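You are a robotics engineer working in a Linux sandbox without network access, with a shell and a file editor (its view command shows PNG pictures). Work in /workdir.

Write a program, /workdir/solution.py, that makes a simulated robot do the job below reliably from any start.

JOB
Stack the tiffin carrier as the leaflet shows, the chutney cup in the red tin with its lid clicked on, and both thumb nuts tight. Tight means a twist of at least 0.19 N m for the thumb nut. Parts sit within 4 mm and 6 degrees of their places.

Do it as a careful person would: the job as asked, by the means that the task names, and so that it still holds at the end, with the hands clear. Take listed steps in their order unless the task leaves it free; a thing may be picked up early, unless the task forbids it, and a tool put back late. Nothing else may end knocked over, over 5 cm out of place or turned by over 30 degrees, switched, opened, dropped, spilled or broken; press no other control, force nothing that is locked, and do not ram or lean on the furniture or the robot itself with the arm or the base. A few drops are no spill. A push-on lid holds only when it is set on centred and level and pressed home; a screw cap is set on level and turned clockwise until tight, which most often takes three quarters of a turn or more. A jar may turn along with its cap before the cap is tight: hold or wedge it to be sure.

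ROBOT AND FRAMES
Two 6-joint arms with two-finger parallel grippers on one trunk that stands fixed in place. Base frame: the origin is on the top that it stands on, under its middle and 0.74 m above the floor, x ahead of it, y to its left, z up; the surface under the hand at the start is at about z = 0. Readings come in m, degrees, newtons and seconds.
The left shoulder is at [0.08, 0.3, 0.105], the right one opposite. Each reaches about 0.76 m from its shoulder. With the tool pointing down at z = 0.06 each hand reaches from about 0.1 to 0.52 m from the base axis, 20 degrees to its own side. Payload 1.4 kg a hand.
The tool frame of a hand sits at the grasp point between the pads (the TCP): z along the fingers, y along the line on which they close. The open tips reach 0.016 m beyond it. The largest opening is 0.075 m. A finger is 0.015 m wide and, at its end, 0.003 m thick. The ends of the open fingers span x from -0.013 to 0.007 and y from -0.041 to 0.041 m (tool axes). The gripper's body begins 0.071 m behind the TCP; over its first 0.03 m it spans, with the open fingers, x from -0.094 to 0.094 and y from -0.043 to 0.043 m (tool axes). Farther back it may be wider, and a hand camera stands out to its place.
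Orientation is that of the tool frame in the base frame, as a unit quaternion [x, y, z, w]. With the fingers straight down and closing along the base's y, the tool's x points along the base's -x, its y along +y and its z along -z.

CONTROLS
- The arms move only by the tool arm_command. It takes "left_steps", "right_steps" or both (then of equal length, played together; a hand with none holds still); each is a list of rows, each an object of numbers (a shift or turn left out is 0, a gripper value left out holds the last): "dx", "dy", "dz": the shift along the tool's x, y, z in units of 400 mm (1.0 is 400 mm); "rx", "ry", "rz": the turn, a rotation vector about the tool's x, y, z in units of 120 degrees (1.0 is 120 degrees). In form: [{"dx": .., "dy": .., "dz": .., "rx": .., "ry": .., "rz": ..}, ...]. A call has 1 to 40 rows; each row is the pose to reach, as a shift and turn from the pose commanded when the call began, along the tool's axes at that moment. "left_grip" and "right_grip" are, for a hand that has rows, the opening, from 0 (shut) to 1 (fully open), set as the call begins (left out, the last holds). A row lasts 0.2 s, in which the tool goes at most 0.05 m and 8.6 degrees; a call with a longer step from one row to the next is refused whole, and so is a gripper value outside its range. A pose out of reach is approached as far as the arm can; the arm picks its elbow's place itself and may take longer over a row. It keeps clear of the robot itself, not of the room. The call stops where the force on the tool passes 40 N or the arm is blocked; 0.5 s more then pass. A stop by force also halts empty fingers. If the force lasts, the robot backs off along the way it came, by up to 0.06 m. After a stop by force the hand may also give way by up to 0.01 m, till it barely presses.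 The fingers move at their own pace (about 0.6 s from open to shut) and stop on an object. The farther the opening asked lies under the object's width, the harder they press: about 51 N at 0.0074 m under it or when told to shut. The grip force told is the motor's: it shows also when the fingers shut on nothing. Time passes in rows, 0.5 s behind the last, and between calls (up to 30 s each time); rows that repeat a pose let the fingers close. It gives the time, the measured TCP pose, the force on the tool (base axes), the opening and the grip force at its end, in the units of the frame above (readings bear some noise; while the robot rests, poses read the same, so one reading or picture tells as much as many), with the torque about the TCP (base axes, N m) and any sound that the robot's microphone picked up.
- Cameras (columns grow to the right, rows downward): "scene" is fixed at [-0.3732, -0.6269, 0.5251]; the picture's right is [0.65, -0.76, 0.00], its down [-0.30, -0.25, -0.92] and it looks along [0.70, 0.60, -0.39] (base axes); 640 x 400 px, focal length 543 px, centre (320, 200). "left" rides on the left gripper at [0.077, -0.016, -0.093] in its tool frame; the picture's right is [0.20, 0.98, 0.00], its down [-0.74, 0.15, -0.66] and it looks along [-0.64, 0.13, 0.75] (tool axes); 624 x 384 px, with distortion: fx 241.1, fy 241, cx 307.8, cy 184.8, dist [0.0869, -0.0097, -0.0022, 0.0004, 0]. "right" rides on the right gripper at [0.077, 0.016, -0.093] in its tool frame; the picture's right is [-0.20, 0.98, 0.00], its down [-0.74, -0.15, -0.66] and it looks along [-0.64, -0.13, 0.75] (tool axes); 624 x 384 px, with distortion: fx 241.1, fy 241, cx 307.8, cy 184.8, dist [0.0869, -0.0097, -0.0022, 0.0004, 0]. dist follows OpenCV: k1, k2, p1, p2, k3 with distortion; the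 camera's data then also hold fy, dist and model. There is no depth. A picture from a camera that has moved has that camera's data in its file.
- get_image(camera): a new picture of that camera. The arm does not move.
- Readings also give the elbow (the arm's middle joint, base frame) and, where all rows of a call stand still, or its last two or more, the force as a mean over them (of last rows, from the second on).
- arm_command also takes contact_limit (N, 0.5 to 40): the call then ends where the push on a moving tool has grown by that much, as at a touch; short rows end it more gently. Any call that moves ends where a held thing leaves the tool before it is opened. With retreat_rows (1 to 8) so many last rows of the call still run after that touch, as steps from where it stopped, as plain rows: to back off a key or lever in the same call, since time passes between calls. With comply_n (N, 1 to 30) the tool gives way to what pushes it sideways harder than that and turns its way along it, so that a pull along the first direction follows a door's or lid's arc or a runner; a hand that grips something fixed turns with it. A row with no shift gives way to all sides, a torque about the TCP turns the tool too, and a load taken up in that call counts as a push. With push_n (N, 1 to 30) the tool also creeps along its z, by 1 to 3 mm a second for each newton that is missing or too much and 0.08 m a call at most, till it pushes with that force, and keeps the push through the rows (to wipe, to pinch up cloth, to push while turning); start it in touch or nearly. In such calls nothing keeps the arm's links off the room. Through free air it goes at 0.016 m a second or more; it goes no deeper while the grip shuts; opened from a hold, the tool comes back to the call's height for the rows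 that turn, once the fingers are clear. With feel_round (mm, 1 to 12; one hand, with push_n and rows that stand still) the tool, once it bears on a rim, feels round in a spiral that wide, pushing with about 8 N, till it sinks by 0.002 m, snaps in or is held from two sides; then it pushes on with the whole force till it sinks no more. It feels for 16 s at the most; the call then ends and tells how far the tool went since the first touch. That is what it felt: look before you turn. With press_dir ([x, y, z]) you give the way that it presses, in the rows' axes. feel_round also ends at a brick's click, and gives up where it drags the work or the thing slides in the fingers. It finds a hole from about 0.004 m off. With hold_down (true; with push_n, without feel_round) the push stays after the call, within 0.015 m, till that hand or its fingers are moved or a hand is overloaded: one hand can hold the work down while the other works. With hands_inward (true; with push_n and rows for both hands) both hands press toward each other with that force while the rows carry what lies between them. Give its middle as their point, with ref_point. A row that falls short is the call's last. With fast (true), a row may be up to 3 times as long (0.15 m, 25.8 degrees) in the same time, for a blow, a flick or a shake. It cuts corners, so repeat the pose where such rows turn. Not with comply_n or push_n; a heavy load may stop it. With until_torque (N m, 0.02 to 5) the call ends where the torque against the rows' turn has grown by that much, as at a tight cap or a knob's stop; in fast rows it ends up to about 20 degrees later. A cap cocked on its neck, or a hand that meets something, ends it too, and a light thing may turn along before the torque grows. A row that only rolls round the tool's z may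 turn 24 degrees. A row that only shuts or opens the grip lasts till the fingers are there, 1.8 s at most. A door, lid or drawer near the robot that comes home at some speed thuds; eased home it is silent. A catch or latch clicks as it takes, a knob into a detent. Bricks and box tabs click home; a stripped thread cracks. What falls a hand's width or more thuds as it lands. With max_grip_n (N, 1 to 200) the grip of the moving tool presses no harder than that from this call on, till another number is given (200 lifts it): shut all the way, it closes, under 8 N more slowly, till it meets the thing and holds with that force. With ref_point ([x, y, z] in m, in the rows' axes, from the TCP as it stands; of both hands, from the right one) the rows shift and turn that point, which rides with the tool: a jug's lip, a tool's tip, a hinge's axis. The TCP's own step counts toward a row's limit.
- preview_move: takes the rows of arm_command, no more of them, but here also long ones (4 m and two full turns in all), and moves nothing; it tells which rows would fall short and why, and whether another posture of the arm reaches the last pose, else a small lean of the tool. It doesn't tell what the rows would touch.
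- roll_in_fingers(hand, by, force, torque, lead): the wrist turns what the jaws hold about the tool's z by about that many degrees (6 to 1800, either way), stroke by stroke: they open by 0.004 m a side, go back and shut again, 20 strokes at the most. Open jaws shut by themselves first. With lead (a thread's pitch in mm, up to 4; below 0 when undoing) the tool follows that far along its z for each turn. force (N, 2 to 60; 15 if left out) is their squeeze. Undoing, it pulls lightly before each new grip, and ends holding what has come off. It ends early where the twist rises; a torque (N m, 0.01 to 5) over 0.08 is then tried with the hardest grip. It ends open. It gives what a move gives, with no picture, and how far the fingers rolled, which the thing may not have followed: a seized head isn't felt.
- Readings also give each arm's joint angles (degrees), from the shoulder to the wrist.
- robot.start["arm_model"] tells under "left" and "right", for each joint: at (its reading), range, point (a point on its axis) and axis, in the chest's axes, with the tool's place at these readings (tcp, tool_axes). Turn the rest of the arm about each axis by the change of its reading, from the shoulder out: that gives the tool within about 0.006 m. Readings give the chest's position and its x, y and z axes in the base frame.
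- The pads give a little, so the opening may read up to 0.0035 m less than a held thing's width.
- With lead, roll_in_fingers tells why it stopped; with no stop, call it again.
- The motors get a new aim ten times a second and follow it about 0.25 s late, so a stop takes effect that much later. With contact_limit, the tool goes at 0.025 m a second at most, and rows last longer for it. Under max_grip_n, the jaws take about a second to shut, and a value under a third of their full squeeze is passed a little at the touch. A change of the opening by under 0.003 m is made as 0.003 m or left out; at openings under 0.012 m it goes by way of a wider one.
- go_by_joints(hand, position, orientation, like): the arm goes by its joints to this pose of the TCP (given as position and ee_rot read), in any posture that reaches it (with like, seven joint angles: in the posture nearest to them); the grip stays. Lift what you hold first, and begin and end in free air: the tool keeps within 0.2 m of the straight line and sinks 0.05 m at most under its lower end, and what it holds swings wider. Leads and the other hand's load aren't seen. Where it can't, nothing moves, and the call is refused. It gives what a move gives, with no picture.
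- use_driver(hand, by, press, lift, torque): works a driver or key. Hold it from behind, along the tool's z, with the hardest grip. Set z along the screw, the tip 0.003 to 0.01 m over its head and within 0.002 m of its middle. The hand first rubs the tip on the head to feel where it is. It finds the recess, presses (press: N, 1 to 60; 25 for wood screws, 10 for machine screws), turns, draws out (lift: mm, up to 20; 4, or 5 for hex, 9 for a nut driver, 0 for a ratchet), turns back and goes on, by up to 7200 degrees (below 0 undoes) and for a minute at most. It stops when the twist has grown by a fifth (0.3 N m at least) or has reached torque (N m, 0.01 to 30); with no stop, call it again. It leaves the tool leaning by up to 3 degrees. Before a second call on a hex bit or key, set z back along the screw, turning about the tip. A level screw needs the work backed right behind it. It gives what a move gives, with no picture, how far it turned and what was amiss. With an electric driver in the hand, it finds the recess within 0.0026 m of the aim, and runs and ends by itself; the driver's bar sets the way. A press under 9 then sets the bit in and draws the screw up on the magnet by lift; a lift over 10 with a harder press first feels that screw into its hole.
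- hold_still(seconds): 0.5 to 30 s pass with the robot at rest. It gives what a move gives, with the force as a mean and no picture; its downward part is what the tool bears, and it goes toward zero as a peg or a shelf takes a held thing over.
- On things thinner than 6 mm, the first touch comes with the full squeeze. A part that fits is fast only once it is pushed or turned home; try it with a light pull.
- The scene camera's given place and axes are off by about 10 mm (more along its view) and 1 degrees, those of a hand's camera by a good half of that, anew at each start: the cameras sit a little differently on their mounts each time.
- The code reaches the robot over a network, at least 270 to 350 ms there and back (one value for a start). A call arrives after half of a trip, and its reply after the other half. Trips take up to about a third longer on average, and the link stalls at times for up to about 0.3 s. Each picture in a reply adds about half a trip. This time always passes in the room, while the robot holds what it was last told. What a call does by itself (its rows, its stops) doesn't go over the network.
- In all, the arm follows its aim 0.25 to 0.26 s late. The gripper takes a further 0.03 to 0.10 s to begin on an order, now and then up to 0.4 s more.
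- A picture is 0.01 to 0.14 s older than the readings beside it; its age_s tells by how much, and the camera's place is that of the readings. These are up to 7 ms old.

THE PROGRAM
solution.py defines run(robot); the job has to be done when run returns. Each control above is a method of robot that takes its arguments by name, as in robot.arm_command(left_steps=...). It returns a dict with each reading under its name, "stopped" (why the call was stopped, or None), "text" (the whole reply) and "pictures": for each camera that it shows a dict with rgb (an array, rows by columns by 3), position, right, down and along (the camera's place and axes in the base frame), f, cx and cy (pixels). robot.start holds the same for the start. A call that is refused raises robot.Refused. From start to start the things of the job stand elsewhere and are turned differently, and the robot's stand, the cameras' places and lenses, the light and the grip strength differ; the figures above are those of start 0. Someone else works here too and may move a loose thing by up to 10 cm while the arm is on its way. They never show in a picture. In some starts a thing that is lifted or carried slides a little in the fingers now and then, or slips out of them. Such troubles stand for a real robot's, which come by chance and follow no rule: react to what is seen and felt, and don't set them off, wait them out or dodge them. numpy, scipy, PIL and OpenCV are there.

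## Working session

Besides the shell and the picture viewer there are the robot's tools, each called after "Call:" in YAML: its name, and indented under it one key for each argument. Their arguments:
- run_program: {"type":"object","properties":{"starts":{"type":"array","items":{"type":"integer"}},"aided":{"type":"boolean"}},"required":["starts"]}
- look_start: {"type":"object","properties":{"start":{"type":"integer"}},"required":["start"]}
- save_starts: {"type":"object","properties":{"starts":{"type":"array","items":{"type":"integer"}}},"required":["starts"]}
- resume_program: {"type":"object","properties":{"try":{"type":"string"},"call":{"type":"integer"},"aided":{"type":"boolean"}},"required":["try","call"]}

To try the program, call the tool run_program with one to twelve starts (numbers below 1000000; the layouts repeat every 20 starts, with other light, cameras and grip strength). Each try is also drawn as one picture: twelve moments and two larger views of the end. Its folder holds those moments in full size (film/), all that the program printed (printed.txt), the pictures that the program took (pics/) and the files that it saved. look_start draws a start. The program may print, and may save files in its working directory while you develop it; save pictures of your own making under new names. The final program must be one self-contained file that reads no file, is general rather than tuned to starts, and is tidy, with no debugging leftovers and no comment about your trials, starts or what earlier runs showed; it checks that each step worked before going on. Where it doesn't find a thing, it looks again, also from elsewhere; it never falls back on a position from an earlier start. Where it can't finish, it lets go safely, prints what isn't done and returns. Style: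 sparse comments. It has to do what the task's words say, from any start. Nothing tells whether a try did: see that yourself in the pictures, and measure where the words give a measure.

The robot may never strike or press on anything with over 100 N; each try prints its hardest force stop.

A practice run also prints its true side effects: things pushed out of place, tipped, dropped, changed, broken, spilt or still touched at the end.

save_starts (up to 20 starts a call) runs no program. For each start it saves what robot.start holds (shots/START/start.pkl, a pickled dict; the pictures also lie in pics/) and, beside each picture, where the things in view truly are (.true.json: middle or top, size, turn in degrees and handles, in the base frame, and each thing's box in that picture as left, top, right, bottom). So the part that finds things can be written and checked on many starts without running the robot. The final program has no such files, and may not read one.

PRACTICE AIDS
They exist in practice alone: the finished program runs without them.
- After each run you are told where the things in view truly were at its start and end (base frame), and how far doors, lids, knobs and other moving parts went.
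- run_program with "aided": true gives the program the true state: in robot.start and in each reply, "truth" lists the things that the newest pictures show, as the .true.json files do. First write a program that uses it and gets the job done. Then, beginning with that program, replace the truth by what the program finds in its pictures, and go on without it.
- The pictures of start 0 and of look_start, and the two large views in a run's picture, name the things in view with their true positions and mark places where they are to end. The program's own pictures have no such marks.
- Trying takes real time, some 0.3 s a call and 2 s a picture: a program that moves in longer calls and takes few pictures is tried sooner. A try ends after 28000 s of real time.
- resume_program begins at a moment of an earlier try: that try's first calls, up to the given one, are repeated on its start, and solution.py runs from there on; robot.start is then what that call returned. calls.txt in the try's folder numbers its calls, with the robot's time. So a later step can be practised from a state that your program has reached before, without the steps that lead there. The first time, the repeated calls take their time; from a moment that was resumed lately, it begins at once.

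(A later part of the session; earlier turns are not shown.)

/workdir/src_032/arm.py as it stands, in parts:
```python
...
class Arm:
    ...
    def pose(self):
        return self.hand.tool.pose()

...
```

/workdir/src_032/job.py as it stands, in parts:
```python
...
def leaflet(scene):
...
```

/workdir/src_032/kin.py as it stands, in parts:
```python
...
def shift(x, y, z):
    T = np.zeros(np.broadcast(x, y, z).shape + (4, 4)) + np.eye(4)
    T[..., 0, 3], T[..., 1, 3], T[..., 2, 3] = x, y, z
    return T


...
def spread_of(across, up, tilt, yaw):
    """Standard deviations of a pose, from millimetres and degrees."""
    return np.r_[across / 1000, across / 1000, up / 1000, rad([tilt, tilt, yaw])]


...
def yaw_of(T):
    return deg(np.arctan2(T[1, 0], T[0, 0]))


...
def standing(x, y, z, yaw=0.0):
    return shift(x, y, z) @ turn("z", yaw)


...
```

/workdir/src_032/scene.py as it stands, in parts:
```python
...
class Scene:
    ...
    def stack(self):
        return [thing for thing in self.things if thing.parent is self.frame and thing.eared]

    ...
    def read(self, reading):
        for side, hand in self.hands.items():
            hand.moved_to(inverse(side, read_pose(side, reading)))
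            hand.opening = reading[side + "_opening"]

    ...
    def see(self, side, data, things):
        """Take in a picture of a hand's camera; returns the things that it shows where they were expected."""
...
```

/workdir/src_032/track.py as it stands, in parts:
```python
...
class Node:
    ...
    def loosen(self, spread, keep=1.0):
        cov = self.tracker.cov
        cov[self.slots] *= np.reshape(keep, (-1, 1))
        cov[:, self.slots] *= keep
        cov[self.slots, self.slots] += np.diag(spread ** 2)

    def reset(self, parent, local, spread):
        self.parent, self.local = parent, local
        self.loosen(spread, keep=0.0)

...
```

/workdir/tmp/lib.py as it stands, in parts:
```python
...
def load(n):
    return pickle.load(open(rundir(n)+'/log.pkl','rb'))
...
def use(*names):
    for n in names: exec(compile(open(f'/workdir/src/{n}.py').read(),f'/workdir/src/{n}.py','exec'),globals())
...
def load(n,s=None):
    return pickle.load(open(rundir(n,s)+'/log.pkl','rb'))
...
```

View /workdir/runs/032_start1034/film.png

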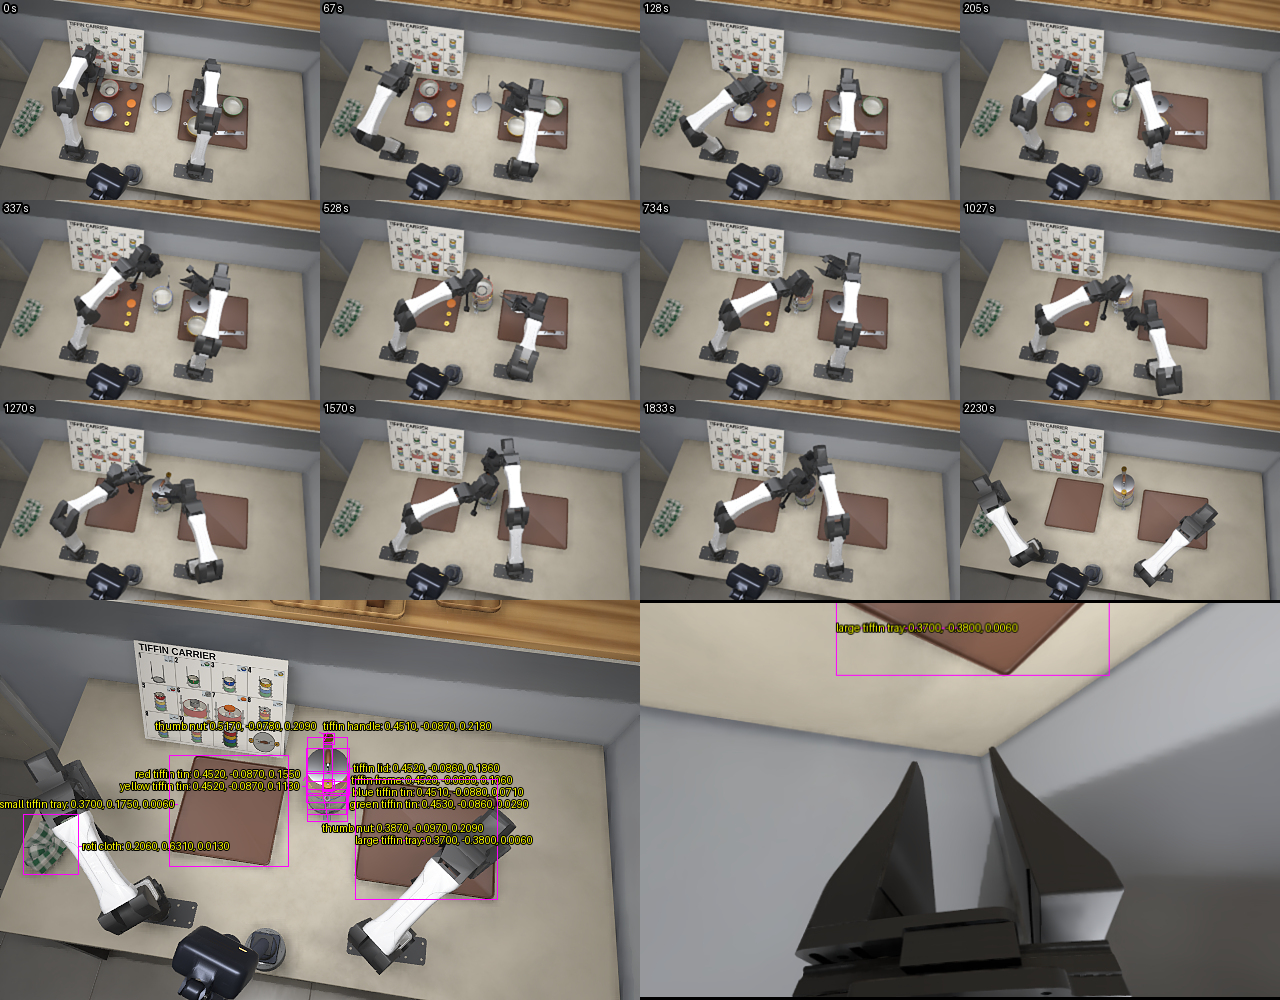

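```bash
cd /workdir; cat tmp/ps.py; cat tmp/pc.py; ls runs/032_start1034/pics | sed -n '1,6p;820,830p'; awk '{print $1,$2,substr($4,1,3)}' runs/032_start1034/calls.txt | sed -n '470,1032p' | tr '\n' ';' | sed 's/arm/A/g; s/get/p/g' | cut -c1-9000
```

```text
# ps.py folder "ids" [scale] [cols]
import sys,glob,cv2,numpy as np
folder,ids=sys.argv[1],eval('['+sys.argv[2]+']');sc=float(sys.argv[3]) if len(sys.argv)>3 else 1;cols=int(sys.argv[4]) if len(sys.argv)>4 else 2
ims=[]
for i in ids:
    f=glob.glob(f'runs/{folder}/pics/{i:03d}_*.png')[0];im=cv2.imread(f);im=(255*(im/255)**.75).astype(np.uint8);im=cv2.resize(im,None,fx=sc,fy=sc,interpolation=cv2.INTER_AREA if sc<1 else cv2.INTER_CUBIC)
    cv2.putText(im,f.split('/')[-1],(4,14),0,.5,(0,255,255),1,cv2.LINE_AA);ims.append(im)
while len(ims)%cols:ims.append(0*ims[0])
cv2.imwrite('tmp/a.png',np.vstack([np.hstack(ims[i:i+cols]) for i in range(0,len(ims),cols)]))
# pictures nearest after given calls: pc.py folder:call,... 
import sys,glob,cv2,numpy as np
ims=[]
for a in sys.argv[1:]:
    folder,call,offs=a.split(':');calls=[l.split() for l in open(f'runs/{folder}/calls.txt')];n=sum(c[3]=='get_image' for c in calls[:int(call)])
    files=sorted([f for f in glob.glob(f'runs/{folder}/pics/*.png') if not f.split('/')[-1].startswith('000')],key=lambda f:int(f.split('/')[-1].split('_')[0]))
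    for o in eval('['+offs+']'):
        f=files[n+o];im=cv2.imread(f);im=cv2.resize((255*(im/255)**.75).astype(np.uint8),None,fx=.7,fy=.7,interpolation=cv2.INTER_AREA);cv2.putText(im,folder[-4:]+' '+f.split('/')[-1],(4,14),0,.5,(0,255,255),1,cv2.LINE_AA);ims.append(im)
while len(ims)%4:ims.append(0*ims[0])
cv2.imwrite('tmp/a.png',np.vstack([np.hstack(ims[i:i+4]) for i in range(0,len(ims),4)]))
000_left.json
000_left.png
000_right.json
000_right.png
000_scene.json
000_scene.png
967_right.png
973_right.json
973_right.png
979_right.json
979_right.png
986_right.json
986_right.png
992_right.json
992_right.png
998_right.json
998_right.png
470 1139.4 p;471 1140.5 p;472 1143.2 A;473 1143.5 p;474 1144.5 p;475 1146.6 A;476 1151.2 A;477 1151.6 p;478 1152.5 p;479 1154.8 A;480 1155.2 p;481 1156.2 p;482 1160.5 A;483 1160.8 p;484 1161.8 p;485 1166.0 A;486 1166.4 p;487 1167.3 p;488 1170.8 A;489 1171.1 p;490 1172.0 p;491 1173.8 A;492 1178.1 A;493 1178.6 p;494 1179.6 p;495 1183.6 A;496 1183.9 p;497 1184.8 p;498 1188.9 A;499 1189.2 p;500 1190.1 p;501 1194.4 A;502 1194.8 p;503 1195.7 p;504 1199.9 A;505 1200.3 p;506 1201.2 p;507 1205.5 A;508 1205.9 p;509 1206.9 p;510 1211.2 A;511 1211.5 p;512 1212.5 p;513 1216.0 A;514 1216.3 p;515 1217.2 p;516 1219.2 A;517 1223.1 A;518 1223.5 p;519 1224.4 p;520 1226.4 A;521 1228.1 A;522 1231.9 A;523 1232.3 p;524 1233.3 p;525 1235.0 A;526 1238.5 A;527 1238.8 p;528 1239.8 p;529 1243.9 A;530 1244.4 p;531 1245.3 p;532 1247.6 A;533 1248.0 p;534 1248.9 p;535 1252.1 A;536 1252.5 p;537 1253.4 p;538 1258.4 A;539 1259.7 A;540 1261.4 A;541 1261.8 p;542 1262.6 p;543 1263.4 p;544 1270.0 A;545 1270.4 p;546 1271.4 p;547 1279.5 A;548 1284.0 A;549 1289.0 A;550 1291.0 A;551 1291.4 p;552 1292.2 p;553 1295.0 A;554 1295.3 p;555 1296.1 p;556 1298.7 A;557 1301.5 A;558 1301.9 p;559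 1306.2 A;560 1309.6 A;561 1310.0 p;562 1314.2 A;563 1317.7 A;564 1318.2 p;565 1322.6 A;566 1326.3 A;567 1326.6 p;568 1331.1 A;569 1334.5 A;570 1334.9 p;571 1339.1 A;572 1341.8 A;573 1342.2 p;574 1347.9 A;575 1349.2 A;576 1350.5 A;577 1350.8 p;578 1351.6 p;579 1354.6 A;580 1354.9 p;581 1355.6 p;582 1360.1 A;583 1363.9 A;584 1364.2 p;585 1365.0 p;586 1367.0 A;587 1368.9 A;588 1375.1 A;589 1378.0 A;590 1378.5 p;591 1387.4 A;592 1387.7 p;593 1396.6 p;594 1397.6 p;595 1404.2 A;596 1407.6 A;597 1413.6 A;598 1416.7 A;599 1421.6 A;600 1424.1 A;601 1424.5 p;602 1425.2 p;603 1427.9 A;604 1428.3 p;605 1429.1 p;606 1431.7 A;607 1433.8 A;608 1434.2 p;609 1437.1 A;610 1439.6 A;611 1439.9 p;612 1442.8 A;613 1445.4 A;614 1445.8 p;615 1448.7 A;616 1451.2 A;617 1451.6 p;618 1454.6 A;619 1457.1 A;620 1457.5 p;621 1460.4 A;622 1463.1 A;623 1463.4 p;624 1466.3 A;625 1469.0 A;626 1469.4 p;627 1472.2 A;628 1474.9 A;629 1475.3 p;630 1478.1 A;631 1480.6 A;632 1481.0 p;633 1483.9 A;634 1486.3 A;635 1486.7 p;636 1489.5 A;637 1492.0 A;638 1492.3 p;639 1495.5 A;640 1497.9 A;641 1498.3 p;642 1501.3 A;643 1503.8 A;644 1504.2 p;645 1507.2 A;646 1509.8 A;647 1510.2 p;648 1513.1 A;649 1515.5 A;650 1515.9 p;651 1518.8 A;652 1521.4 A;653 1521.9 p;654 1524.7 A;655 1527.2 A;656 1527.6 p;657 1530.7 A;658 1533.6 A;659 1533.9 p;660 1537.1 A;661 1539.8 A;662 1540.2 p;663 1543.2 A;664 1545.7 A;665 1546.0 p;666 1549.0 A;667 1551.5 A;668 1551.9 p;669 1554.9 A;670 1557.4 A;671 1557.8 p;672 1560.9 A;673 1563.6 A;674 1564.0 p;675 1566.9 A;676 1569.7 A;677 1570.0 p;678 1573.2 A;679 1575.7 A;680 1576.0 p;681 1579.2 A;682 1581.6 A;683 1582.0 p;684 1584.8 A;685 1587.3 A;686 1587.8 p;687 1590.8 A;688 1593.5 A;689 1593.8 p;690 1596.9 A;691 1599.5 A;692 1599.8 p;693 1602.8 A;694 1605.2 A;695 1605.6 p;696 1608.6 A;697 1611.2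 A;698 1611.5 p;699 1614.4 A;700 1617.1 A;701 1617.4 p;702 1620.6 A;703 1623.0 A;704 1623.5 p;705 1626.4 A;706 1628.9 A;707 1629.3 p;708 1632.2 A;709 1634.7 A;710 1635.0 p;711 1638.0 A;712 1640.5 A;713 1640.9 p;714 1644.0 A;715 1646.5 A;716 1646.9 p;717 1649.9 A;718 1652.3 A;719 1652.7 p;720 1655.5 A;721 1658.0 A;722 1658.4 p;723 1661.3 A;724 1663.8 A;725 1664.2 p;726 1667.0 A;727 1669.6 A;728 1670.0 p;729 1672.9 A;730 1675.4 A;731 1675.7 p;732 1678.6 A;733 1681.2 A;734 1681.5 p;735 1684.4 A;736 1686.8 A;737 1687.2 p;738 1690.3 A;739 1693.0 A;740 1693.3 p;741 1696.2 A;742 1698.7 A;743 1699.1 p;744 1702.0 A;745 1704.4 A;746 1704.8 p;747 1707.8 A;748 1710.2 A;749 1710.6 p;750 1713.5 A;751 1716.3 A;752 1716.6 p;753 1719.6 A;754 1722.1 A;755 1722.5 p;756 1725.4 A;757 1728.0 A;758 1728.4 p;759 1731.3 A;760 1733.8 A;761 1734.3 p;762 1737.3 A;763 1740.0 A;764 1740.4 p;765 1743.3 A;766 1746.1 A;767 1746.6 p;768 1749.4 A;769 1751.9 A;770 1752.2 p;771 1755.1 A;772 1757.7 A;773 1758.0 p;774 1760.9 A;775 1763.5 A;776 1763.8 p;777 1766.8 A;778 1769.5 A;779 1769.9 p;780 1773.0 A;781 1775.5 A;782 1775.9 p;783 1779.2 A;784 1781.2 A;785 1781.6 p;786 1787.3 A;787 1788.6 A;788 1790.0 A;789 1790.3 p;790 1791.1 p;791 1793.6 A;792 1794.0 p;793 1797.1 A;794 1799.7 A;795 1800.1 p;796 1803.0 A;797 1805.4 A;798 1805.9 p;799 1808.9 A;800 1811.4 A;801 1811.8 p;802 1814.7 A;803 1817.3 A;804 1817.7 p;805 1820.8 A;806 1823.3 A;807 1823.6 p;808 1826.7 A;809 1829.2 A;810 1829.7 p;811 1832.5 A;812 1835.0 A;813 1835.4 p;814 1838.3 A;815 1840.8 A;816 1841.2 p;817 1844.2 A;818 1846.6 A;819 1847.0 p;820 1849.9 A;821 1852.4 A;822 1852.7 p;823 1855.6 A;824 1858.1 A;825 1858.7 p;826 1861.6 A;827 1864.1 A;828 1864.4 p;829 1867.4 A;830 1869.8 A;831 1870.2 p;832 1873.2 A;833 1875.8 A;834 1876.2 p;835 1879.2 A;836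 1881.6 A;837 1882.1 p;838 1885.2 A;839 1887.7 A;840 1888.1 p;841 1891.0 A;842 1893.5 A;843 1893.8 p;844 1896.9 A;845 1899.4 A;846 1899.7 p;847 1902.7 A;848 1905.3 A;849 1905.6 p;850 1908.5 A;851 1911.1 A;852 1911.4 p;853 1914.4 A;854 1915.7 A;855 1917.0 A;856 1919.5 A;857 1919.9 p;858 1922.5 A;859 1924.6 A;860 1926.8 A;861 1929.1 A;862 1930.2 A;863 1930.6 p;864 1933.2 A;865 1934.5 A;866 1937.2 A;867 1938.8 A;868 1940.0 A;869 1940.4 p;870 1943.0 A;871 1944.2 A;872 1946.7 A;873 1948.8 A;874 1950.1 A;875 1950.5 p;876 1953.4 A;877 1954.7 A;878 1957.2 A;879 1959.3 A;880 1960.5 A;881 1961.0 p;882 1963.8 A;883 1965.0 A;884 1967.5 A;885 1969.5 A;886 1970.8 A;887 1971.2 p;888 1974.0 A;889 1975.5 A;890 1977.9 A;891 1980.0 A;892 1981.2 A;893 1981.6 p;894 1984.4 A;895 1985.8 A;896 1988.3 A;897 1990.4 A;898 1991.7 A;899 1992.2 p;900 1995.0 A;901 1996.2 A;902 1998.7 A;903 2000.8 A;904 2002.0 A;905 2002.4 p;906 2005.2 A;907 2006.5 A;908 2009.0 A;909 2011.2 A;910 2012.6 A;911 2012.9 p;912 2015.7 A;913 2017.0 A;914 2019.5 A;915 2021.5 A;916 2022.8 A;917 2023.2 p;918 2026.2 A;919 2027.5 A;920 2030.0 A;921 2032.1 A;922 2033.4 A;923 2033.7 p;924 2036.6 A;925 2037.9 A;926 2040.3 A;927 2042.4 A;928 2043.7 A;929 2044.1 p;930 2046.9 A;931 2048.2 A;932 2050.6 A;933 2052.7 A;934 2054.0 A;935 2054.4 p;936 2057.2 A;937 2058.5 A;938 2060.9 A;939 2063.0 A;940 2064.3 A;941 2064.7 p;942 2067.4 A;943 2068.7 A;944 2071.3 A;945 2073.3 A;946 2074.8 A;947 2075.1 p;948 2077.9 A;949 2079.2 A;950 2081.6 A;951 2083.7 A;952 2085.0 A;953 2085.5 p;954 2088.3 A;955 2089.6 A;956 2092.1 A;957 2094.2 A;958 2095.6 A;959 2095.9 p;960 2098.7 A;961 2100.1 A;962 2102.6 A;963 2104.6 A;964 2105.9 A;965 2106.2 p;966 2109.2 A;967 2110.4 A;968 2112.9 A;969 2115.0 A;970 2116.3 A;971 2116.6 p;972 2119.5 A;973 2120.9 A;974 2123.4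 A;975 2125.6 A;976 2126.7 A;977 2127.1 p;978 2130.1 A;979 2131.3 A;980 2133.8 A;981 2135.9 A;982 2137.1 A;983 2137.5 p;984 2140.3 A;985 2141.6 A;986 2144.1 A;987 2146.2 A;988 2147.5 A;989 2147.8 p;990 2150.6 A;991 2151.9 A;992 2154.4 A;993 2156.6 A;994 2157.9 A;995 2158.2 p;996 2161.2 A;997 2162.5 A;998 2165.0 A;999 2167.0 A;1000 2168.3 A;1001 2168.7 p;1002 2171.5 A;1003 2172.7 A;1004 2175.2 A;1005 2177.3 A;1006 2178.9 A;1007 2180.1 A;1008 2180.5 p;1009 2183.5 A;1010 2184.7 A;1011 2186.8 A;1012 2188.9 A;1013 2190.5 A;1014 2191.8 A;1015 2192.2 p;1016 2195.0 A;1017 2196.2 A;1018 2198.3 A;1019 2200.3 A;1020 2202.4 A;1021 2203.7 A;1022 2205.0 A;1023 2205.4 p;1024 2206.2 p;1025 2208.6 A;1026 2210.9 A;1027 2211.2 p;1028 2212.1 p;1029 2213.9 A;1030 2215.4 A;1031 2223.3 A;1032 2229.8 A;
```

```bash
cd /workdir; python tmp/ps.py 032_start1034 "551,552,554,555,558,561,564,567,570,573,577,578,580,581,584,585" 0.55 4
```

```text
Traceback (most recent call last):
  File "/workdir/tmp/ps.py", line 6, in <module>
    f=glob.glob(f'runs/{folder}/pics/{i:03d}_*.png')[0];im=cv2.imread(f);im=(255*(im/255)**.75).astype(np.uint8);im=cv2.resize(im,None,fx=sc,fy=sc,interpolation=cv2.INTER_AREA if sc<1 else cv2.INTER_CUBIC)
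      ~~~~~~~~~~~~~~~~~~~~~~~~~~~~~~~~~~~~~~~~~~~~~~^^^
IndexError: list index out of range
```

View /workdir/tmp/a.png

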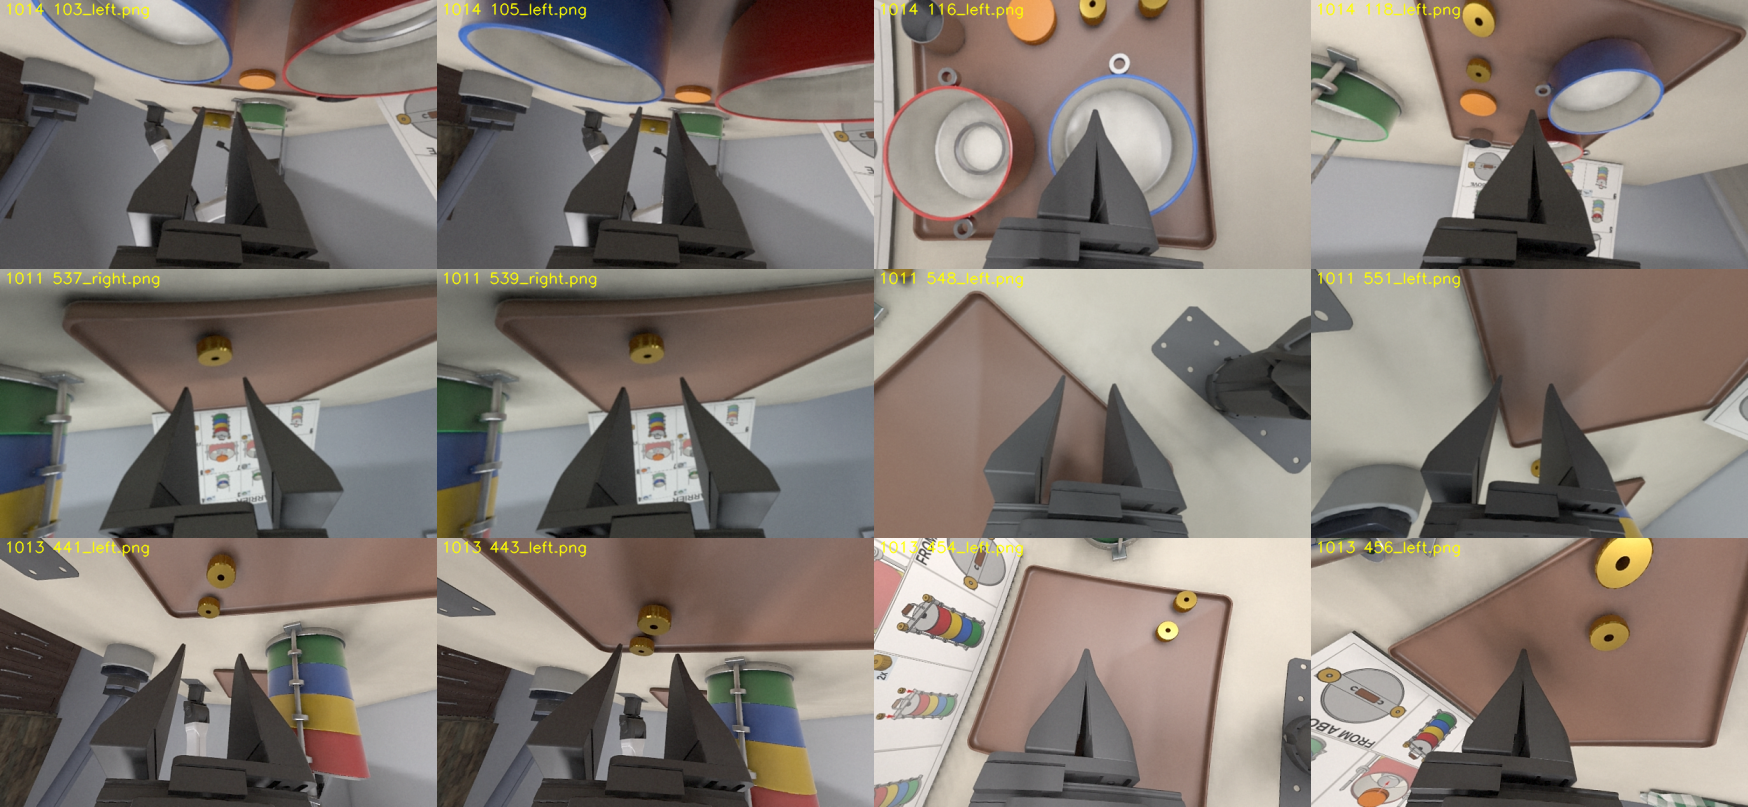

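```bash
cd /workdir; python tmp/pc.py "032_start1034:549:-3,-2,0,1,2,3,4,5,6,7,8,9,10,11,12,13,14,15,16,17"; cat runs/032_start1034/pics/998_right.json | head -c 1500; sed -n 1,92p src/dev.py | cut -c1-220
```

```text
{"position": [0.4305, -0.1562, 0.2234], "right": [-0.6968, 0.7162, 0.0406], "down": [-0.033, -0.0886, 0.9955], "along": [0.7165, 0.6923, 0.0853], "f": 241.1, "cx": 307.8, "cy": 184.8, "fy": 241.0, "dist": [0.0869, -0.0097, -0.0022, 0.0004, 0], "model": "radial", "age_s": 0.03}
import pickle, traceback, sys, time
np.set_printoptions(precision=1,suppress=True,linewidth=220)
class Logger:
    def __init__(s,robot):
        s._r=robot;s.start=robot.start;s.Refused=robot.Refused;s.log=[('start',{},robot.start,None)];s.note=None;s.truth=[];s.time=0
    def __getattr__(s,n):
        f=getattr(s._r,n)
        def call(**k):
            if s.time>CAP:raise Cap
            r=f(**k)
            r2=dict(r);s.time=r.get('time_s',s.time)
            if r.get('truth'):s.truth=r['truth']
            for l in r['text'].split('\n'):
                if 'sound' in l or 'heard' in l or 'click' in l or 'thud' in l: say('TEXT',l)
            if r.get('pictures'):
                r2['pictures']={c:dict(p,rgb=cv2.imencode('.png',p['rgb'])[1]) for c,p in r['pictures'].items()}
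            s.log.append((n,k,r2,s.note));s.note=None
            return r
        return call
    def save(s):
        pickle.dump(s.log,open('log.pkl','wb'));pickle.dump(DOTS,open('dots.pkl','wb'));pickle.dump(FITS,open('fits.pkl','wb'));open('trace.txt','w').write('\n'.join(TRACE))
TN={'tiffin frame':'frame','tiffin handle':'handle','chutney cup lid':'cup lid'}
TRACE=[];DOTS={};FITS=[]
def say(*a):
    TRACE.append(f'{len(LG.log)-1:4d} {LG.time:6.1f} '+' '.join(map(str,a)))
def tru(thing):
    c=[t for t in LG.truth if TN.get(t['name'],t['name'].replace('tiffin tin','tin'))==thing.name or(t['name']=='thumb nut' and 'nut' in thing.name)]
    if not c:return None
    t=min(c,key=lambda t:norm(thing.pose()[:3,3]-t['centre']))
    return [round(1000*x) for x in (*t['centre'][:2],*t['foot_top_z'])]+[round(t['yaw']),t['tilt']]
def six(T):return untwist(T)*np.r_[[1000]*3,[57.3]*3]
def est(t):T=t.pose();return np.r_[T[:3,3]*1000,yaw_of(T),tilt_of(T)]
def debug(kind,*a):
    if kind in('track','fingers'):
        p,t,m=a[:3]
        if m.amount>8:
            DOTS.setdefault(len(LG.log)-1,[]).append((t.name if t else 'fingers',p.project(apply(m.pose(),m.points)).astype(np.float16),m.quality,m.amount,m.surprise))
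            FITS.append(dict(call=len(LG.log)-1,side=p.side,name=t.name if t else 'fingers',start=m.start,cov=inv(m.prior),C=m.pose(),q=m.quality,n=m.amount,colour=m.colour,camera=getattr(p,'camera',None),openings={k:h.o
            if m.quality<.45 or m.surprise>30:say('  miss',p.side,t.name if t else 'fingers',f'n={m.amount:.0f} q={m.quality:.2f} s={m.surprise:.0f}')
    elif kind=='find':
        if a[1].tumbled:m=a[2];say('  cand',a[0].side,np.round(a[3][:3,3]*1000),f'tilt {tilt_of(a[3]):.0f} n {m.amount:.0f} q {m.quality:.2f} con {m.contrast:.2f} col {m.colour:.2f} s {m.surprise:.1f} ev {a[4]:.2f}')
    elif kind=='step':snapshot(a[0].replace('setting the ','').replace(' in place',''))
    elif kind=='play':
        arm,q,slack=a;e=arm.q-q;say('  play',arm.side[0],np.round(q),'err',np.array2string(e,precision=2),'s',slack.astype(int),'mm',(forward(arm.side,arm.q)-forward(arm.side,q))[:3,3]*1000,'bias',np.array2string(arm.bia
    elif kind=='vantage':say('vantage',a[0].side,f'doubt {a[2]:.2f}',a[3].astype(int),a[4]*1000)
    elif kind in('grasp','gripped','lifted'):
        arm,t,g=a;say(kind,arm.side,t.name,'off',six(inv(g)@inv(t.pose())@arm.pose()),f'lean {180-tilt_of(g):.0f} open {arm.hand.opening*1000:.1f}',est(t),tru(t))
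    elif kind=='inspect':
        arm,s=a;C,G=s.thing.seen_from(s.base);sd=np.sqrt(np.diag(G@s.thing.tracker.cov@G.T))*np.r_[[1000]*3,[57.3]*3]
        say('inspect',s.thing.name,'rel',six(inv(s.place(0))@s.thing.pose()),'sd',sd,'keys',np.ravel(s.offsets())*1000,'| est',est(s.thing),tru(s.thing),'| base',est(s.base),tru(s.base))
    elif kind=='wound':
        sc=JOB.scene;say('wound',*[f"{w.arm.side[0]} h {w.height()*1000:.1f} {tru(w.step.thing)} {wrench(w.arm)}" for w in a[0]],'| frame',est(sc.frame),tru(sc.frame))
    elif kind=='twisted':
        w,h=a[:2];say('note twisted',f"{w.arm.side[0]} by {a[2]:.0f} at {w.heading():.0f} tw {w.twist():.2f} sur {a[3]:.2f} h {w.height()*1000:.1f} {wrench(w.arm)} | helper {wrench(h.arm)}")
    elif kind=='probe':truths(a[0])
    else:say(kind,*a)
def wrench(arm):
    r=[x[2] for x in LG.log[-6:] if arm.side+'_torque' in x[2]];r=next((x for x in r[-2:] if x.get('stopped')),r[-1])
    return f"F{np.array(r[arm.side+'_contact_force'])} Tz {r[arm.side+'_torque'][2]:.2f} o {r[arm.side+'_opening']*1000:.1f} g {r[arm.side+'_grip_force']:.0f}"
CAP=2300
def truths(winders):
    LG.get_image(camera='left');say('note truth',*[tru(w.step.thing) for w in winders],tru(JOB.scene.frame))
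class Cap(BaseException):pass
def run(robot):
    global LG
    LG=Logger(robot)
    try: main(LG)
    except Cap:print('dev time cap')
    except Exception: traceback.print_exc(file=sys.stdout,limit=-4);say(traceback.format_exc())
    finally: LG.save()
def snapshot(tag):
    sc=JOB.scene;N=sc.tracker.nodes
    d=dict(cov=sc.tracker.cov,limits=sc.limits,homes=sc.homes,nodes=[{k:(('node',N.index(v)) if isinstance(v,Node) else v) for k,v in vars(n).items() if k in('parent','local','q','first','errors','known','tumbled','misse
        hands={s:dict(mount=h.mount,opening=h.opening,finger_fits=h.finger_fits) for s,h in sc.hands.items()},arms=[dict(aim=a.aim,bias=a.bias,perch=a.perch) for a in JOB.arms],lens={s:vars(h.lens) for s,h in sc.hands.it
    pickle.dump(d,open(f'snap_{len(LG.log)-1+OFFSET}.pkl','wb'));say('SNAP',tag,len(LG.log)-1+OFFSET)
OFFSET=0
def resume(robot,folder,call):
    global JOB,OFFSET
    OFFSET=call;d=pickle.load(open(f'/workdir/runs/{folder}/snap_{call}.pkl','rb'))
    first=folder
    st=pickle.load(open('/workdir/shots/%d/start.pkl'%(int(folder.split('start')[1])%20),'rb'));robot.start=st
    JOB=Job(robot);sc=JOB.scene;N=sc.tracker.nodes;sc.tracker.cov=d['cov'];sc.limits=d['limits'];sc.homes={k:v if isinstance(v,tuple) else (np.array(k),v) for k,v in d.get('homes',{}).items()}
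    for n,v in zip(N,d['nodes']):
        for k,x in v.items():setattr(n,{'found':'known'}.get(k,k),N[x[1]] if isinstance(x,tuple) and x and x[0]=='node' else x)
        if isinstance(n,Linkage):n.correct(0)
    for s,h in sc.hands.items():vars(h).update(d['hands'][s]);vars(h.lens).update(d['lens'][s])
    for a,v in zip(JOB.arms,d['arms']):vars(a).update(v)
    return JOB
def main(robot):
    global JOB
    JOB=Job(robot);JOB.run()
```

View /workdir/tmp/a.png

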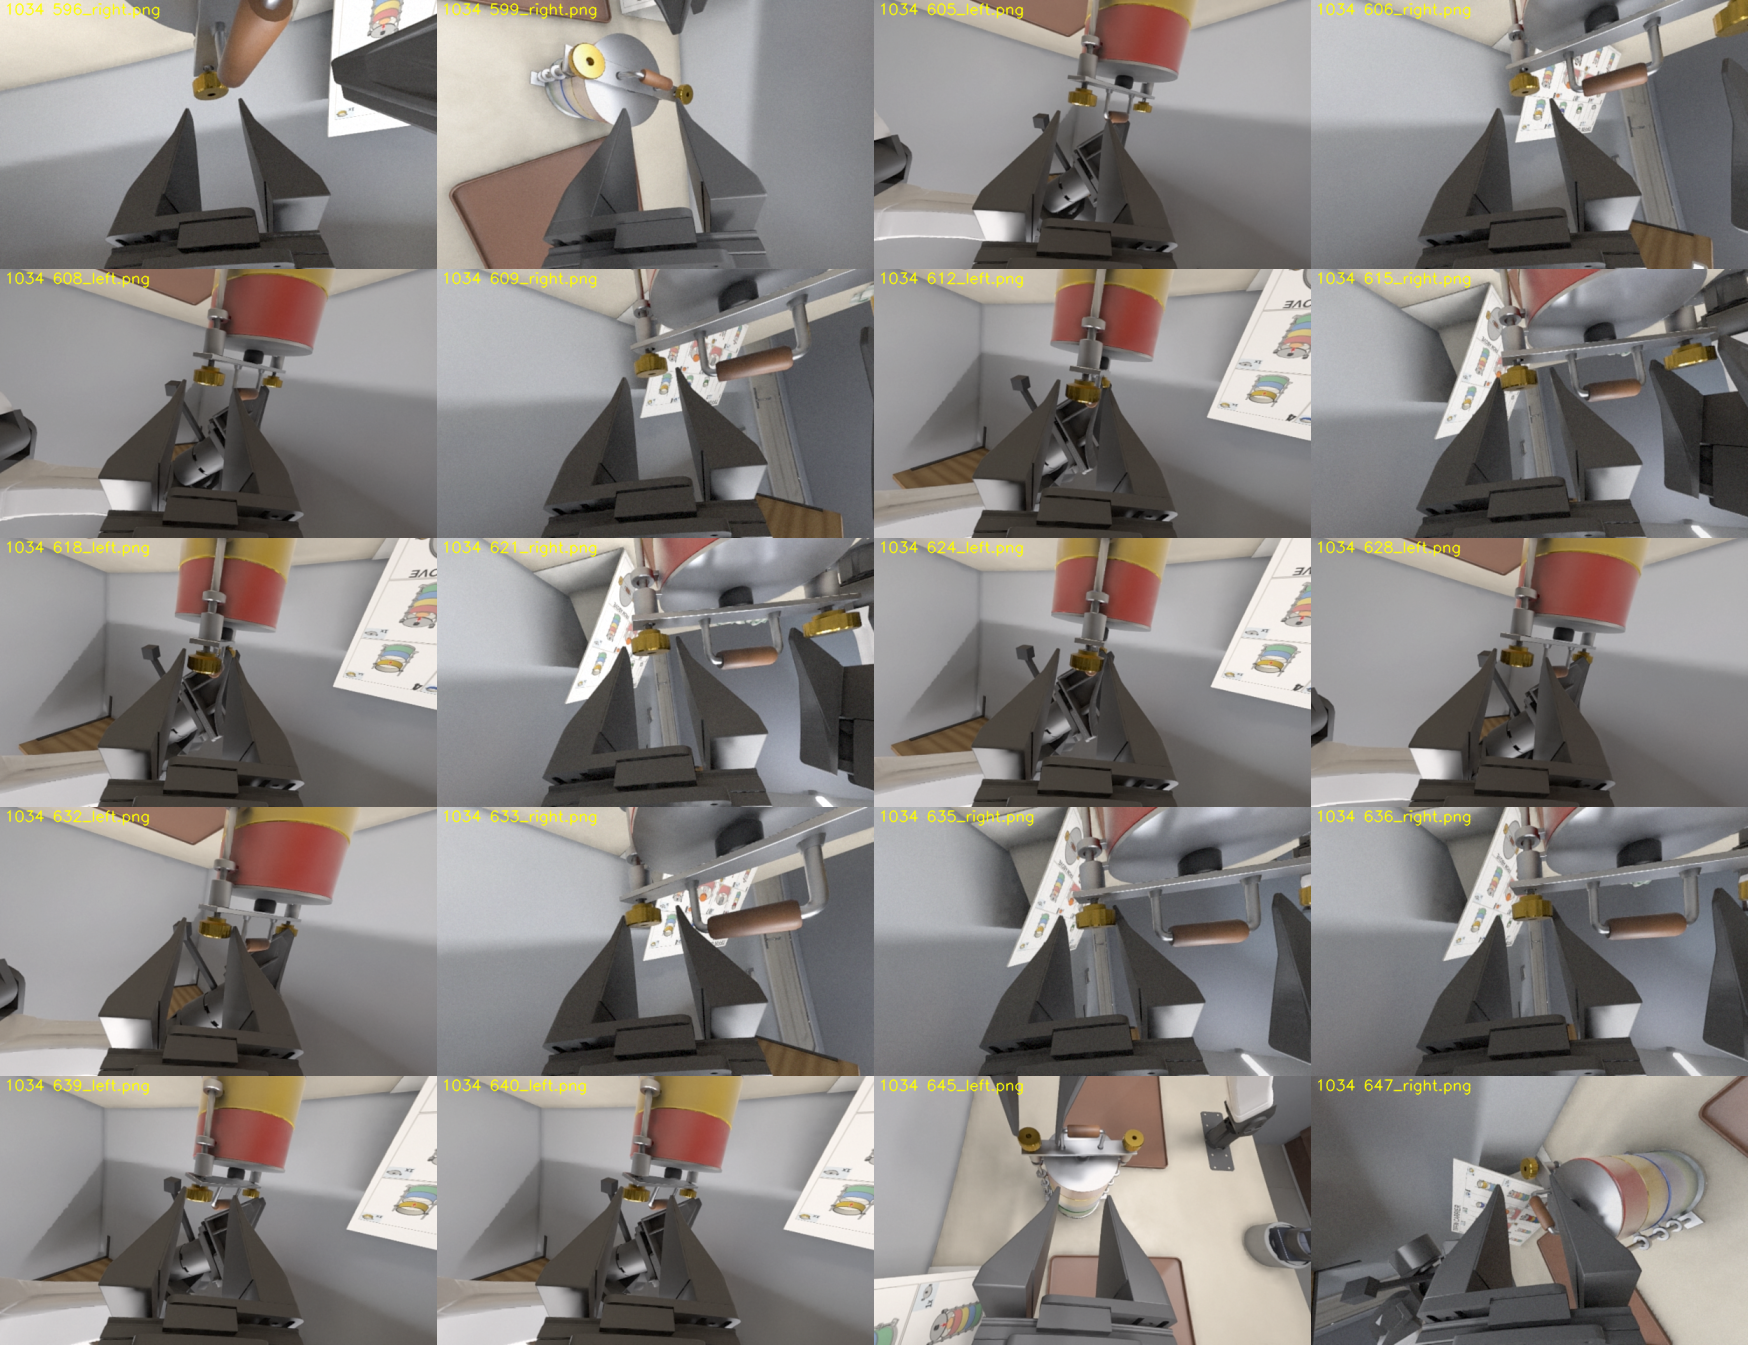

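```bash
cd /workdir; cat tmp/lib.py | cut -c1-200 | head -40
```

```text
import pickle,cv2,numpy as np,glob,sys
np.set_printoptions(precision=4,suppress=True,linewidth=200)
def rundir(n):
    return glob.glob(f'/workdir/runs/{int(n):03d}_*')[0]
def load(n):
    return pickle.load(open(rundir(n)+'/log.pkl','rb'))
def pics(n):
    out=[];last=None
    for i,(name,k,r,note) in enumerate(load(n)):
        if 'left_position' in r:last=r
        for c,p in (r.get('pictures') or {}).items():
            p=dict(p)
            if p['rgb'].ndim<3:p['rgb']=cv2.imdecode(p['rgb'],1)
            p.update(cam=c,call=i,reading=last,truth=r.get('truth'),note=note);out.append(p)
    return out
def sheet(ims,cols,path='/workdir/tmp/a.png',scale=1):
    h=max(i.shape[0] for i in ims);w=max(i.shape[1] for i in ims)
    S=np.zeros((h*((len(ims)+cols-1)//cols),w*cols,3),np.uint8)
    for k,i in enumerate(ims):S[k//cols*h:k//cols*h+i.shape[0],k%cols*w:k%cols*w+i.shape[1]]=i
    if scale!=1:S=cv2.resize(S,None,fx=scale,fy=scale,interpolation=cv2.INTER_CUBIC if scale>1 else cv2.INTER_AREA)
    cv2.imwrite(path,S[:,:,::-1])
def use(*names):
    for n in names: exec(compile(open(f'/workdir/src/{n}.py').read(),f'/workdir/src/{n}.py','exec'),globals())
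def rundir(n,s=None):
    return sorted(glob.glob(f'/workdir/runs/{int(n):03d}_start'+('*' if s is None else str(s))))[0]
def starts(n):
    return sorted(int(d.split('start')[-1]) for d in glob.glob(f'/workdir/runs/{int(n):03d}_start*'))
def load(n,s=None):
    return pickle.load(open(rundir(n,s)+'/log.pkl','rb'))
def pics(n,s=None):
    out=[];last=None
    for i,(name,k,r,note) in enumerate(load(n,s)):
        if 'left_position' in r:last=r
        for c,p in (r.get('pictures') or {}).items():
            p=dict(p)
            if p['rgb'].ndim<3:p['rgb']=cv2.imdecode(p['rgb'],1)
            p.update(cam=c,call=i,reading=last,truth=r.get('truth'),note=note);out.append(p)
    return out
def stated(p):
    return pose(Rotation.from_matrix(np.c_[p['right'],p['down'],p['along']]).as_matrix(),p['position'])
```

```bash
cd /workdir; export OMP_NUM_THREADS=1; cat > tmp/replay.py <<'E'
# offline tracking of the carrier through the pictures of a final-build try: replay.py folder first last x y yaw
exec(open('tmp/lib.py').read());use('kin','shapes','things','picture','track','scene','arm','plan','job')
import json
def debug(*a):pass
folder,first,last=sys.argv[1],int(sys.argv[2]),int(sys.argv[3]);x,y,yaw=map(float,sys.argv[4:7])
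def pic(f):
    d=json.load(open(f[:-3]+'json'));d['rgb']=cv2.imread(f)[:,:,::-1].copy();return d
st=pickle.load(open('shots/%d/start.pkl'%(int(folder.split('start')[1])%20),'rb'))
sc=Scene(st);steps=leaflet(sc)
for s in steps:s.thing.reset(s.base,shift(s.x,0,s.seat),spread_of(1,.7,.7,1));s.thing.known=True;s.thing.votes[0]=99
for n in sc.nuts:n.loosen(spread_of(0,4,0,0))
sc.frame.reset(None,standing(x,y,0,yaw),spread_of(5,.3,.4,4));sc.frame.known=True;sc.frame.votes[0]=99
for h in sc.hands.values():h.opening=.038
files=sorted([f for f in glob.glob(f'runs/{folder}/pics/*.png') if first<=int(f.split('/')[-1].split('_')[0])<=last],key=lambda f:int(f.split('/')[-1].split('_')[0]))
for f in files:
    side=f.split('_')[-1][:-4];d=pic(f)
    for sp in (2,8,12):
        sc.frame.loosen(spread_of(sp,0,0,sp));seen=sc.see(side,d,sc.stack()[-3:]+sc.nuts)
        if len(seen)>1:break
    T=sc.frame.pose();print(f.split('/')[-1],sp,len(seen),np.round(T[:2,3]*1000),round(yaw_of(T)%360),[round(n.local[2,3]*1000,1) for n in sc.nuts],flush=True)
E
timeout 560 python tmp/replay.py 032_start1034 570 1200 .423 -.084 159 > tmp/replay.txt; sed -n 1,48p tmp/replay.txt; sed -n '49~5p' tmp/replay.txt
```

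```text
571_right.png 2 5 [422. -84.] 163 [np.float64(217.9), np.float64(205.8)]
572_left.png 2 4 [423. -82.] 162 [np.float64(216.8), np.float64(205.6)]
576_right.png 2 3 [423. -86.] 162 [np.float64(216.9), np.float64(205.8)]
577_left.png 2 3 [425. -81.] 159 [np.float64(217.3), np.float64(207.2)]
580_right.png 2 5 [424. -79.] 160 [np.float64(216.4), np.float64(206.8)]
581_left.png 2 3 [425. -80.] 159 [np.float64(216.5), np.float64(207.0)]
583_right.png 2 4 [423. -79.] 161 [np.float64(216.3), np.float64(207.2)]
584_left.png 2 4 [425. -79.] 158 [np.float64(216.4), np.float64(207.1)]
586_right.png 2 4 [423. -79.] 160 [np.float64(216.3), np.float64(207.3)]
587_left.png 2 4 [425. -78.] 158 [np.float64(216.3), np.float64(207.2)]
589_right.png 2 3 [424. -80.] 160 [np.float64(216.3), np.float64(207.3)]
590_left.png 2 3 [425. -79.] 159 [np.float64(216.3), np.float64(207.2)]
594_right.png 2 2 [425. -79.] 159 [np.float64(216.4), np.float64(207.2)]
595_left.png 2 3 [425. -78.] 159 [np.float64(216.4), np.float64(207.1)]
596_right.png 2 2 [425. -78.] 159 [np.float64(216.4), np.float64(207.1)]
599_right.png 2 4 [424. -79.] 160 [np.float64(216.4), np.float64(207.3)]
600_right.png 2 3 [425. -80.] 160 [np.float64(216.4), np.float64(207.3)]
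605_left.png 2 4 [422. -84.] 159 [np.float64(216.3), np.float64(207.5)]
606_right.png 2 4 [422. -82.] 159 [np.float64(216.2), np.float64(207.5)]
608_left.png 2 4 [423. -83.] 159 [np.float64(216.3), np.float64(207.5)]
609_right.png 2 3 [422. -83.] 159 [np.float64(216.3), np.float64(207.5)]
612_left.png 2 4 [423. -81.] 160 [np.float64(216.3), np.float64(207.7)]
615_right.png 2 4 [423. -83.] 160 [np.float64(216.3), np.float64(207.7)]
618_left.png 2 4 [425. -85.] 161 [np.float64(216.3), np.float64(207.8)]
621_right.png 2 4 [426. -89.] 161 [np.float64(216.3), np.float64(207.8)]
624_left.png 2 4 [430. -92.] 158 [np.float64(216.4), np.float64(207.8)]
628_left.png 2 4 [430. -97.] 160 [np.float64(216.3), np.float64(207.8)]
632_left.png 2 4 [432. -92.] 162 [np.float64(216.4), np.float64(207.8)]
633_right.png 2 2 [429. -87.] 165 [np.float64(216.3), np.float64(207.7)]
635_right.png 8 3 [443. -93.] 175 [np.float64(216.4), np.float64(207.7)]
636_right.png 2 4 [444. -93.] 172 [np.float64(216.3), np.float64(207.6)]
639_left.png 8 3 [ 468. -103.] 186 [np.float64(216.5), np.float64(207.5)]
640_left.png 2 3 [ 470. -105.] 186 [np.float64(216.4), np.float64(207.5)]
645_left.png 2 4 [ 470. -106.] 185 [np.float64(216.5), np.float64(207.6)]
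647_right.png 2 3 [ 468. -106.] 185 [np.float64(216.5), np.float64(207.7)]
648_left.png 2 4 [ 469. -106.] 184 [np.float64(216.5), np.float64(207.6)]
649_left.png 2 4 [ 470. -106.] 184 [np.float64(216.5), np.float64(207.6)]
657_left.png 2 4 [ 470. -105.] 185 [np.float64(216.5), np.float64(207.6)]
658_right.png 2 2 [ 468. -104.] 184 [np.float64(216.5), np.float64(207.5)]
660_left.png 2 4 [ 472. -103.] 186 [np.float64(216.5), np.float64(207.5)]
661_right.png 2 2 [ 471. -102.] 184 [np.float64(216.5), np.float64(207.4)]
664_left.png 2 4 [ 470. -103.] 185 [np.float64(216.5), np.float64(207.4)]
667_right.png 2 3 [ 470. -108.] 186 [np.float64(216.5), np.float64(207.4)]
670_left.png 2 4 [ 469. -106.] 188 [np.float64(216.5), np.float64(207.4)]
673_right.png 2 3 [ 469. -106.] 186 [np.float64(216.5), np.float64(207.4)]
676_left.png 2 4 [ 469. -107.] 188 [np.float64(216.5), np.float64(207.4)]
679_right.png 2 3 [ 468. -108.] 187 [np.float64(216.6), np.float64(207.4)]
682_left.png 2 4 [ 469. -107.] 189 [np.float64(216.6), np.float64(207.4)]
685_right.png 2 3 [ 468. -105.] 187 [np.float64(216.6), np.float64(207.4)]
701_left.png 2 4 [ 468. -106.] 190 [np.float64(216.6), np.float64(207.3)]
716_right.png 2 3 [ 466. -106.] 190 [np.float64(216.6), np.float64(207.3)]
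731_left.png 2 4 [ 467. -106.] 192 [np.float64(216.6), np.float64(207.2)]
747_right.png 2 3 [ 465. -106.] 191 [np.float64(216.6), np.float64(207.1)]
762_left.png 2 4 [ 464. -105.] 193 [np.float64(216.6), np.float64(207.0)]
778_right.png 2 2 [ 462. -104.] 192 [np.float64(216.6), np.float64(206.9)]
793_left.png 2 4 [ 462. -103.] 194 [np.float64(216.5), np.float64(206.8)]
808_right.png 2 2 [ 460. -101.] 194 [np.float64(216.5), np.float64(206.7)]
824_left.png 2 4 [ 460. -100.] 195 [np.float64(216.5), np.float64(206.6)]
839_right.png 2 2 [460. -97.] 194 [np.float64(216.4), np.float64(206.5)]
852_right.png 2 3 [463. -96.] 191 [np.float64(216.5), np.float64(206.3)]
867_left.png 2 4 [466. -96.] 192 [np.float64(216.4), np.float64(206.1)]
883_left.png 2 4 [466. -96.] 191 [np.float64(216.3), np.float64(206.0)]
898_left.png 2 4 [466. -96.] 191 [np.float64(216.3), np.float64(205.9)]
913_left.png 2 4 [466. -96.] 190 [np.float64(216.2), np.float64(205.7)]
943_right.png 2 2 [462. -91.] 191 [np.float64(216.1), np.float64(205.7)]
973_right.png 2 2 [461. -89.] 190 [np.float64(216.1), np.float64(205.7)]
1004_right.png 2 2 [459. -88.] 191 [np.float64(216.1), np.float64(205.7)]
1034_right.png 2 2 [459. -86.] 191 [np.float64(216.1), np.float64(205.7)]
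1065_right.png 2 2 [458. -85.] 191 [np.float64(216.1), np.float64(205.7)]
1091_left.png 2 4 [459. -88.] 190 [np.float64(216.1), np.float64(205.6)]
```

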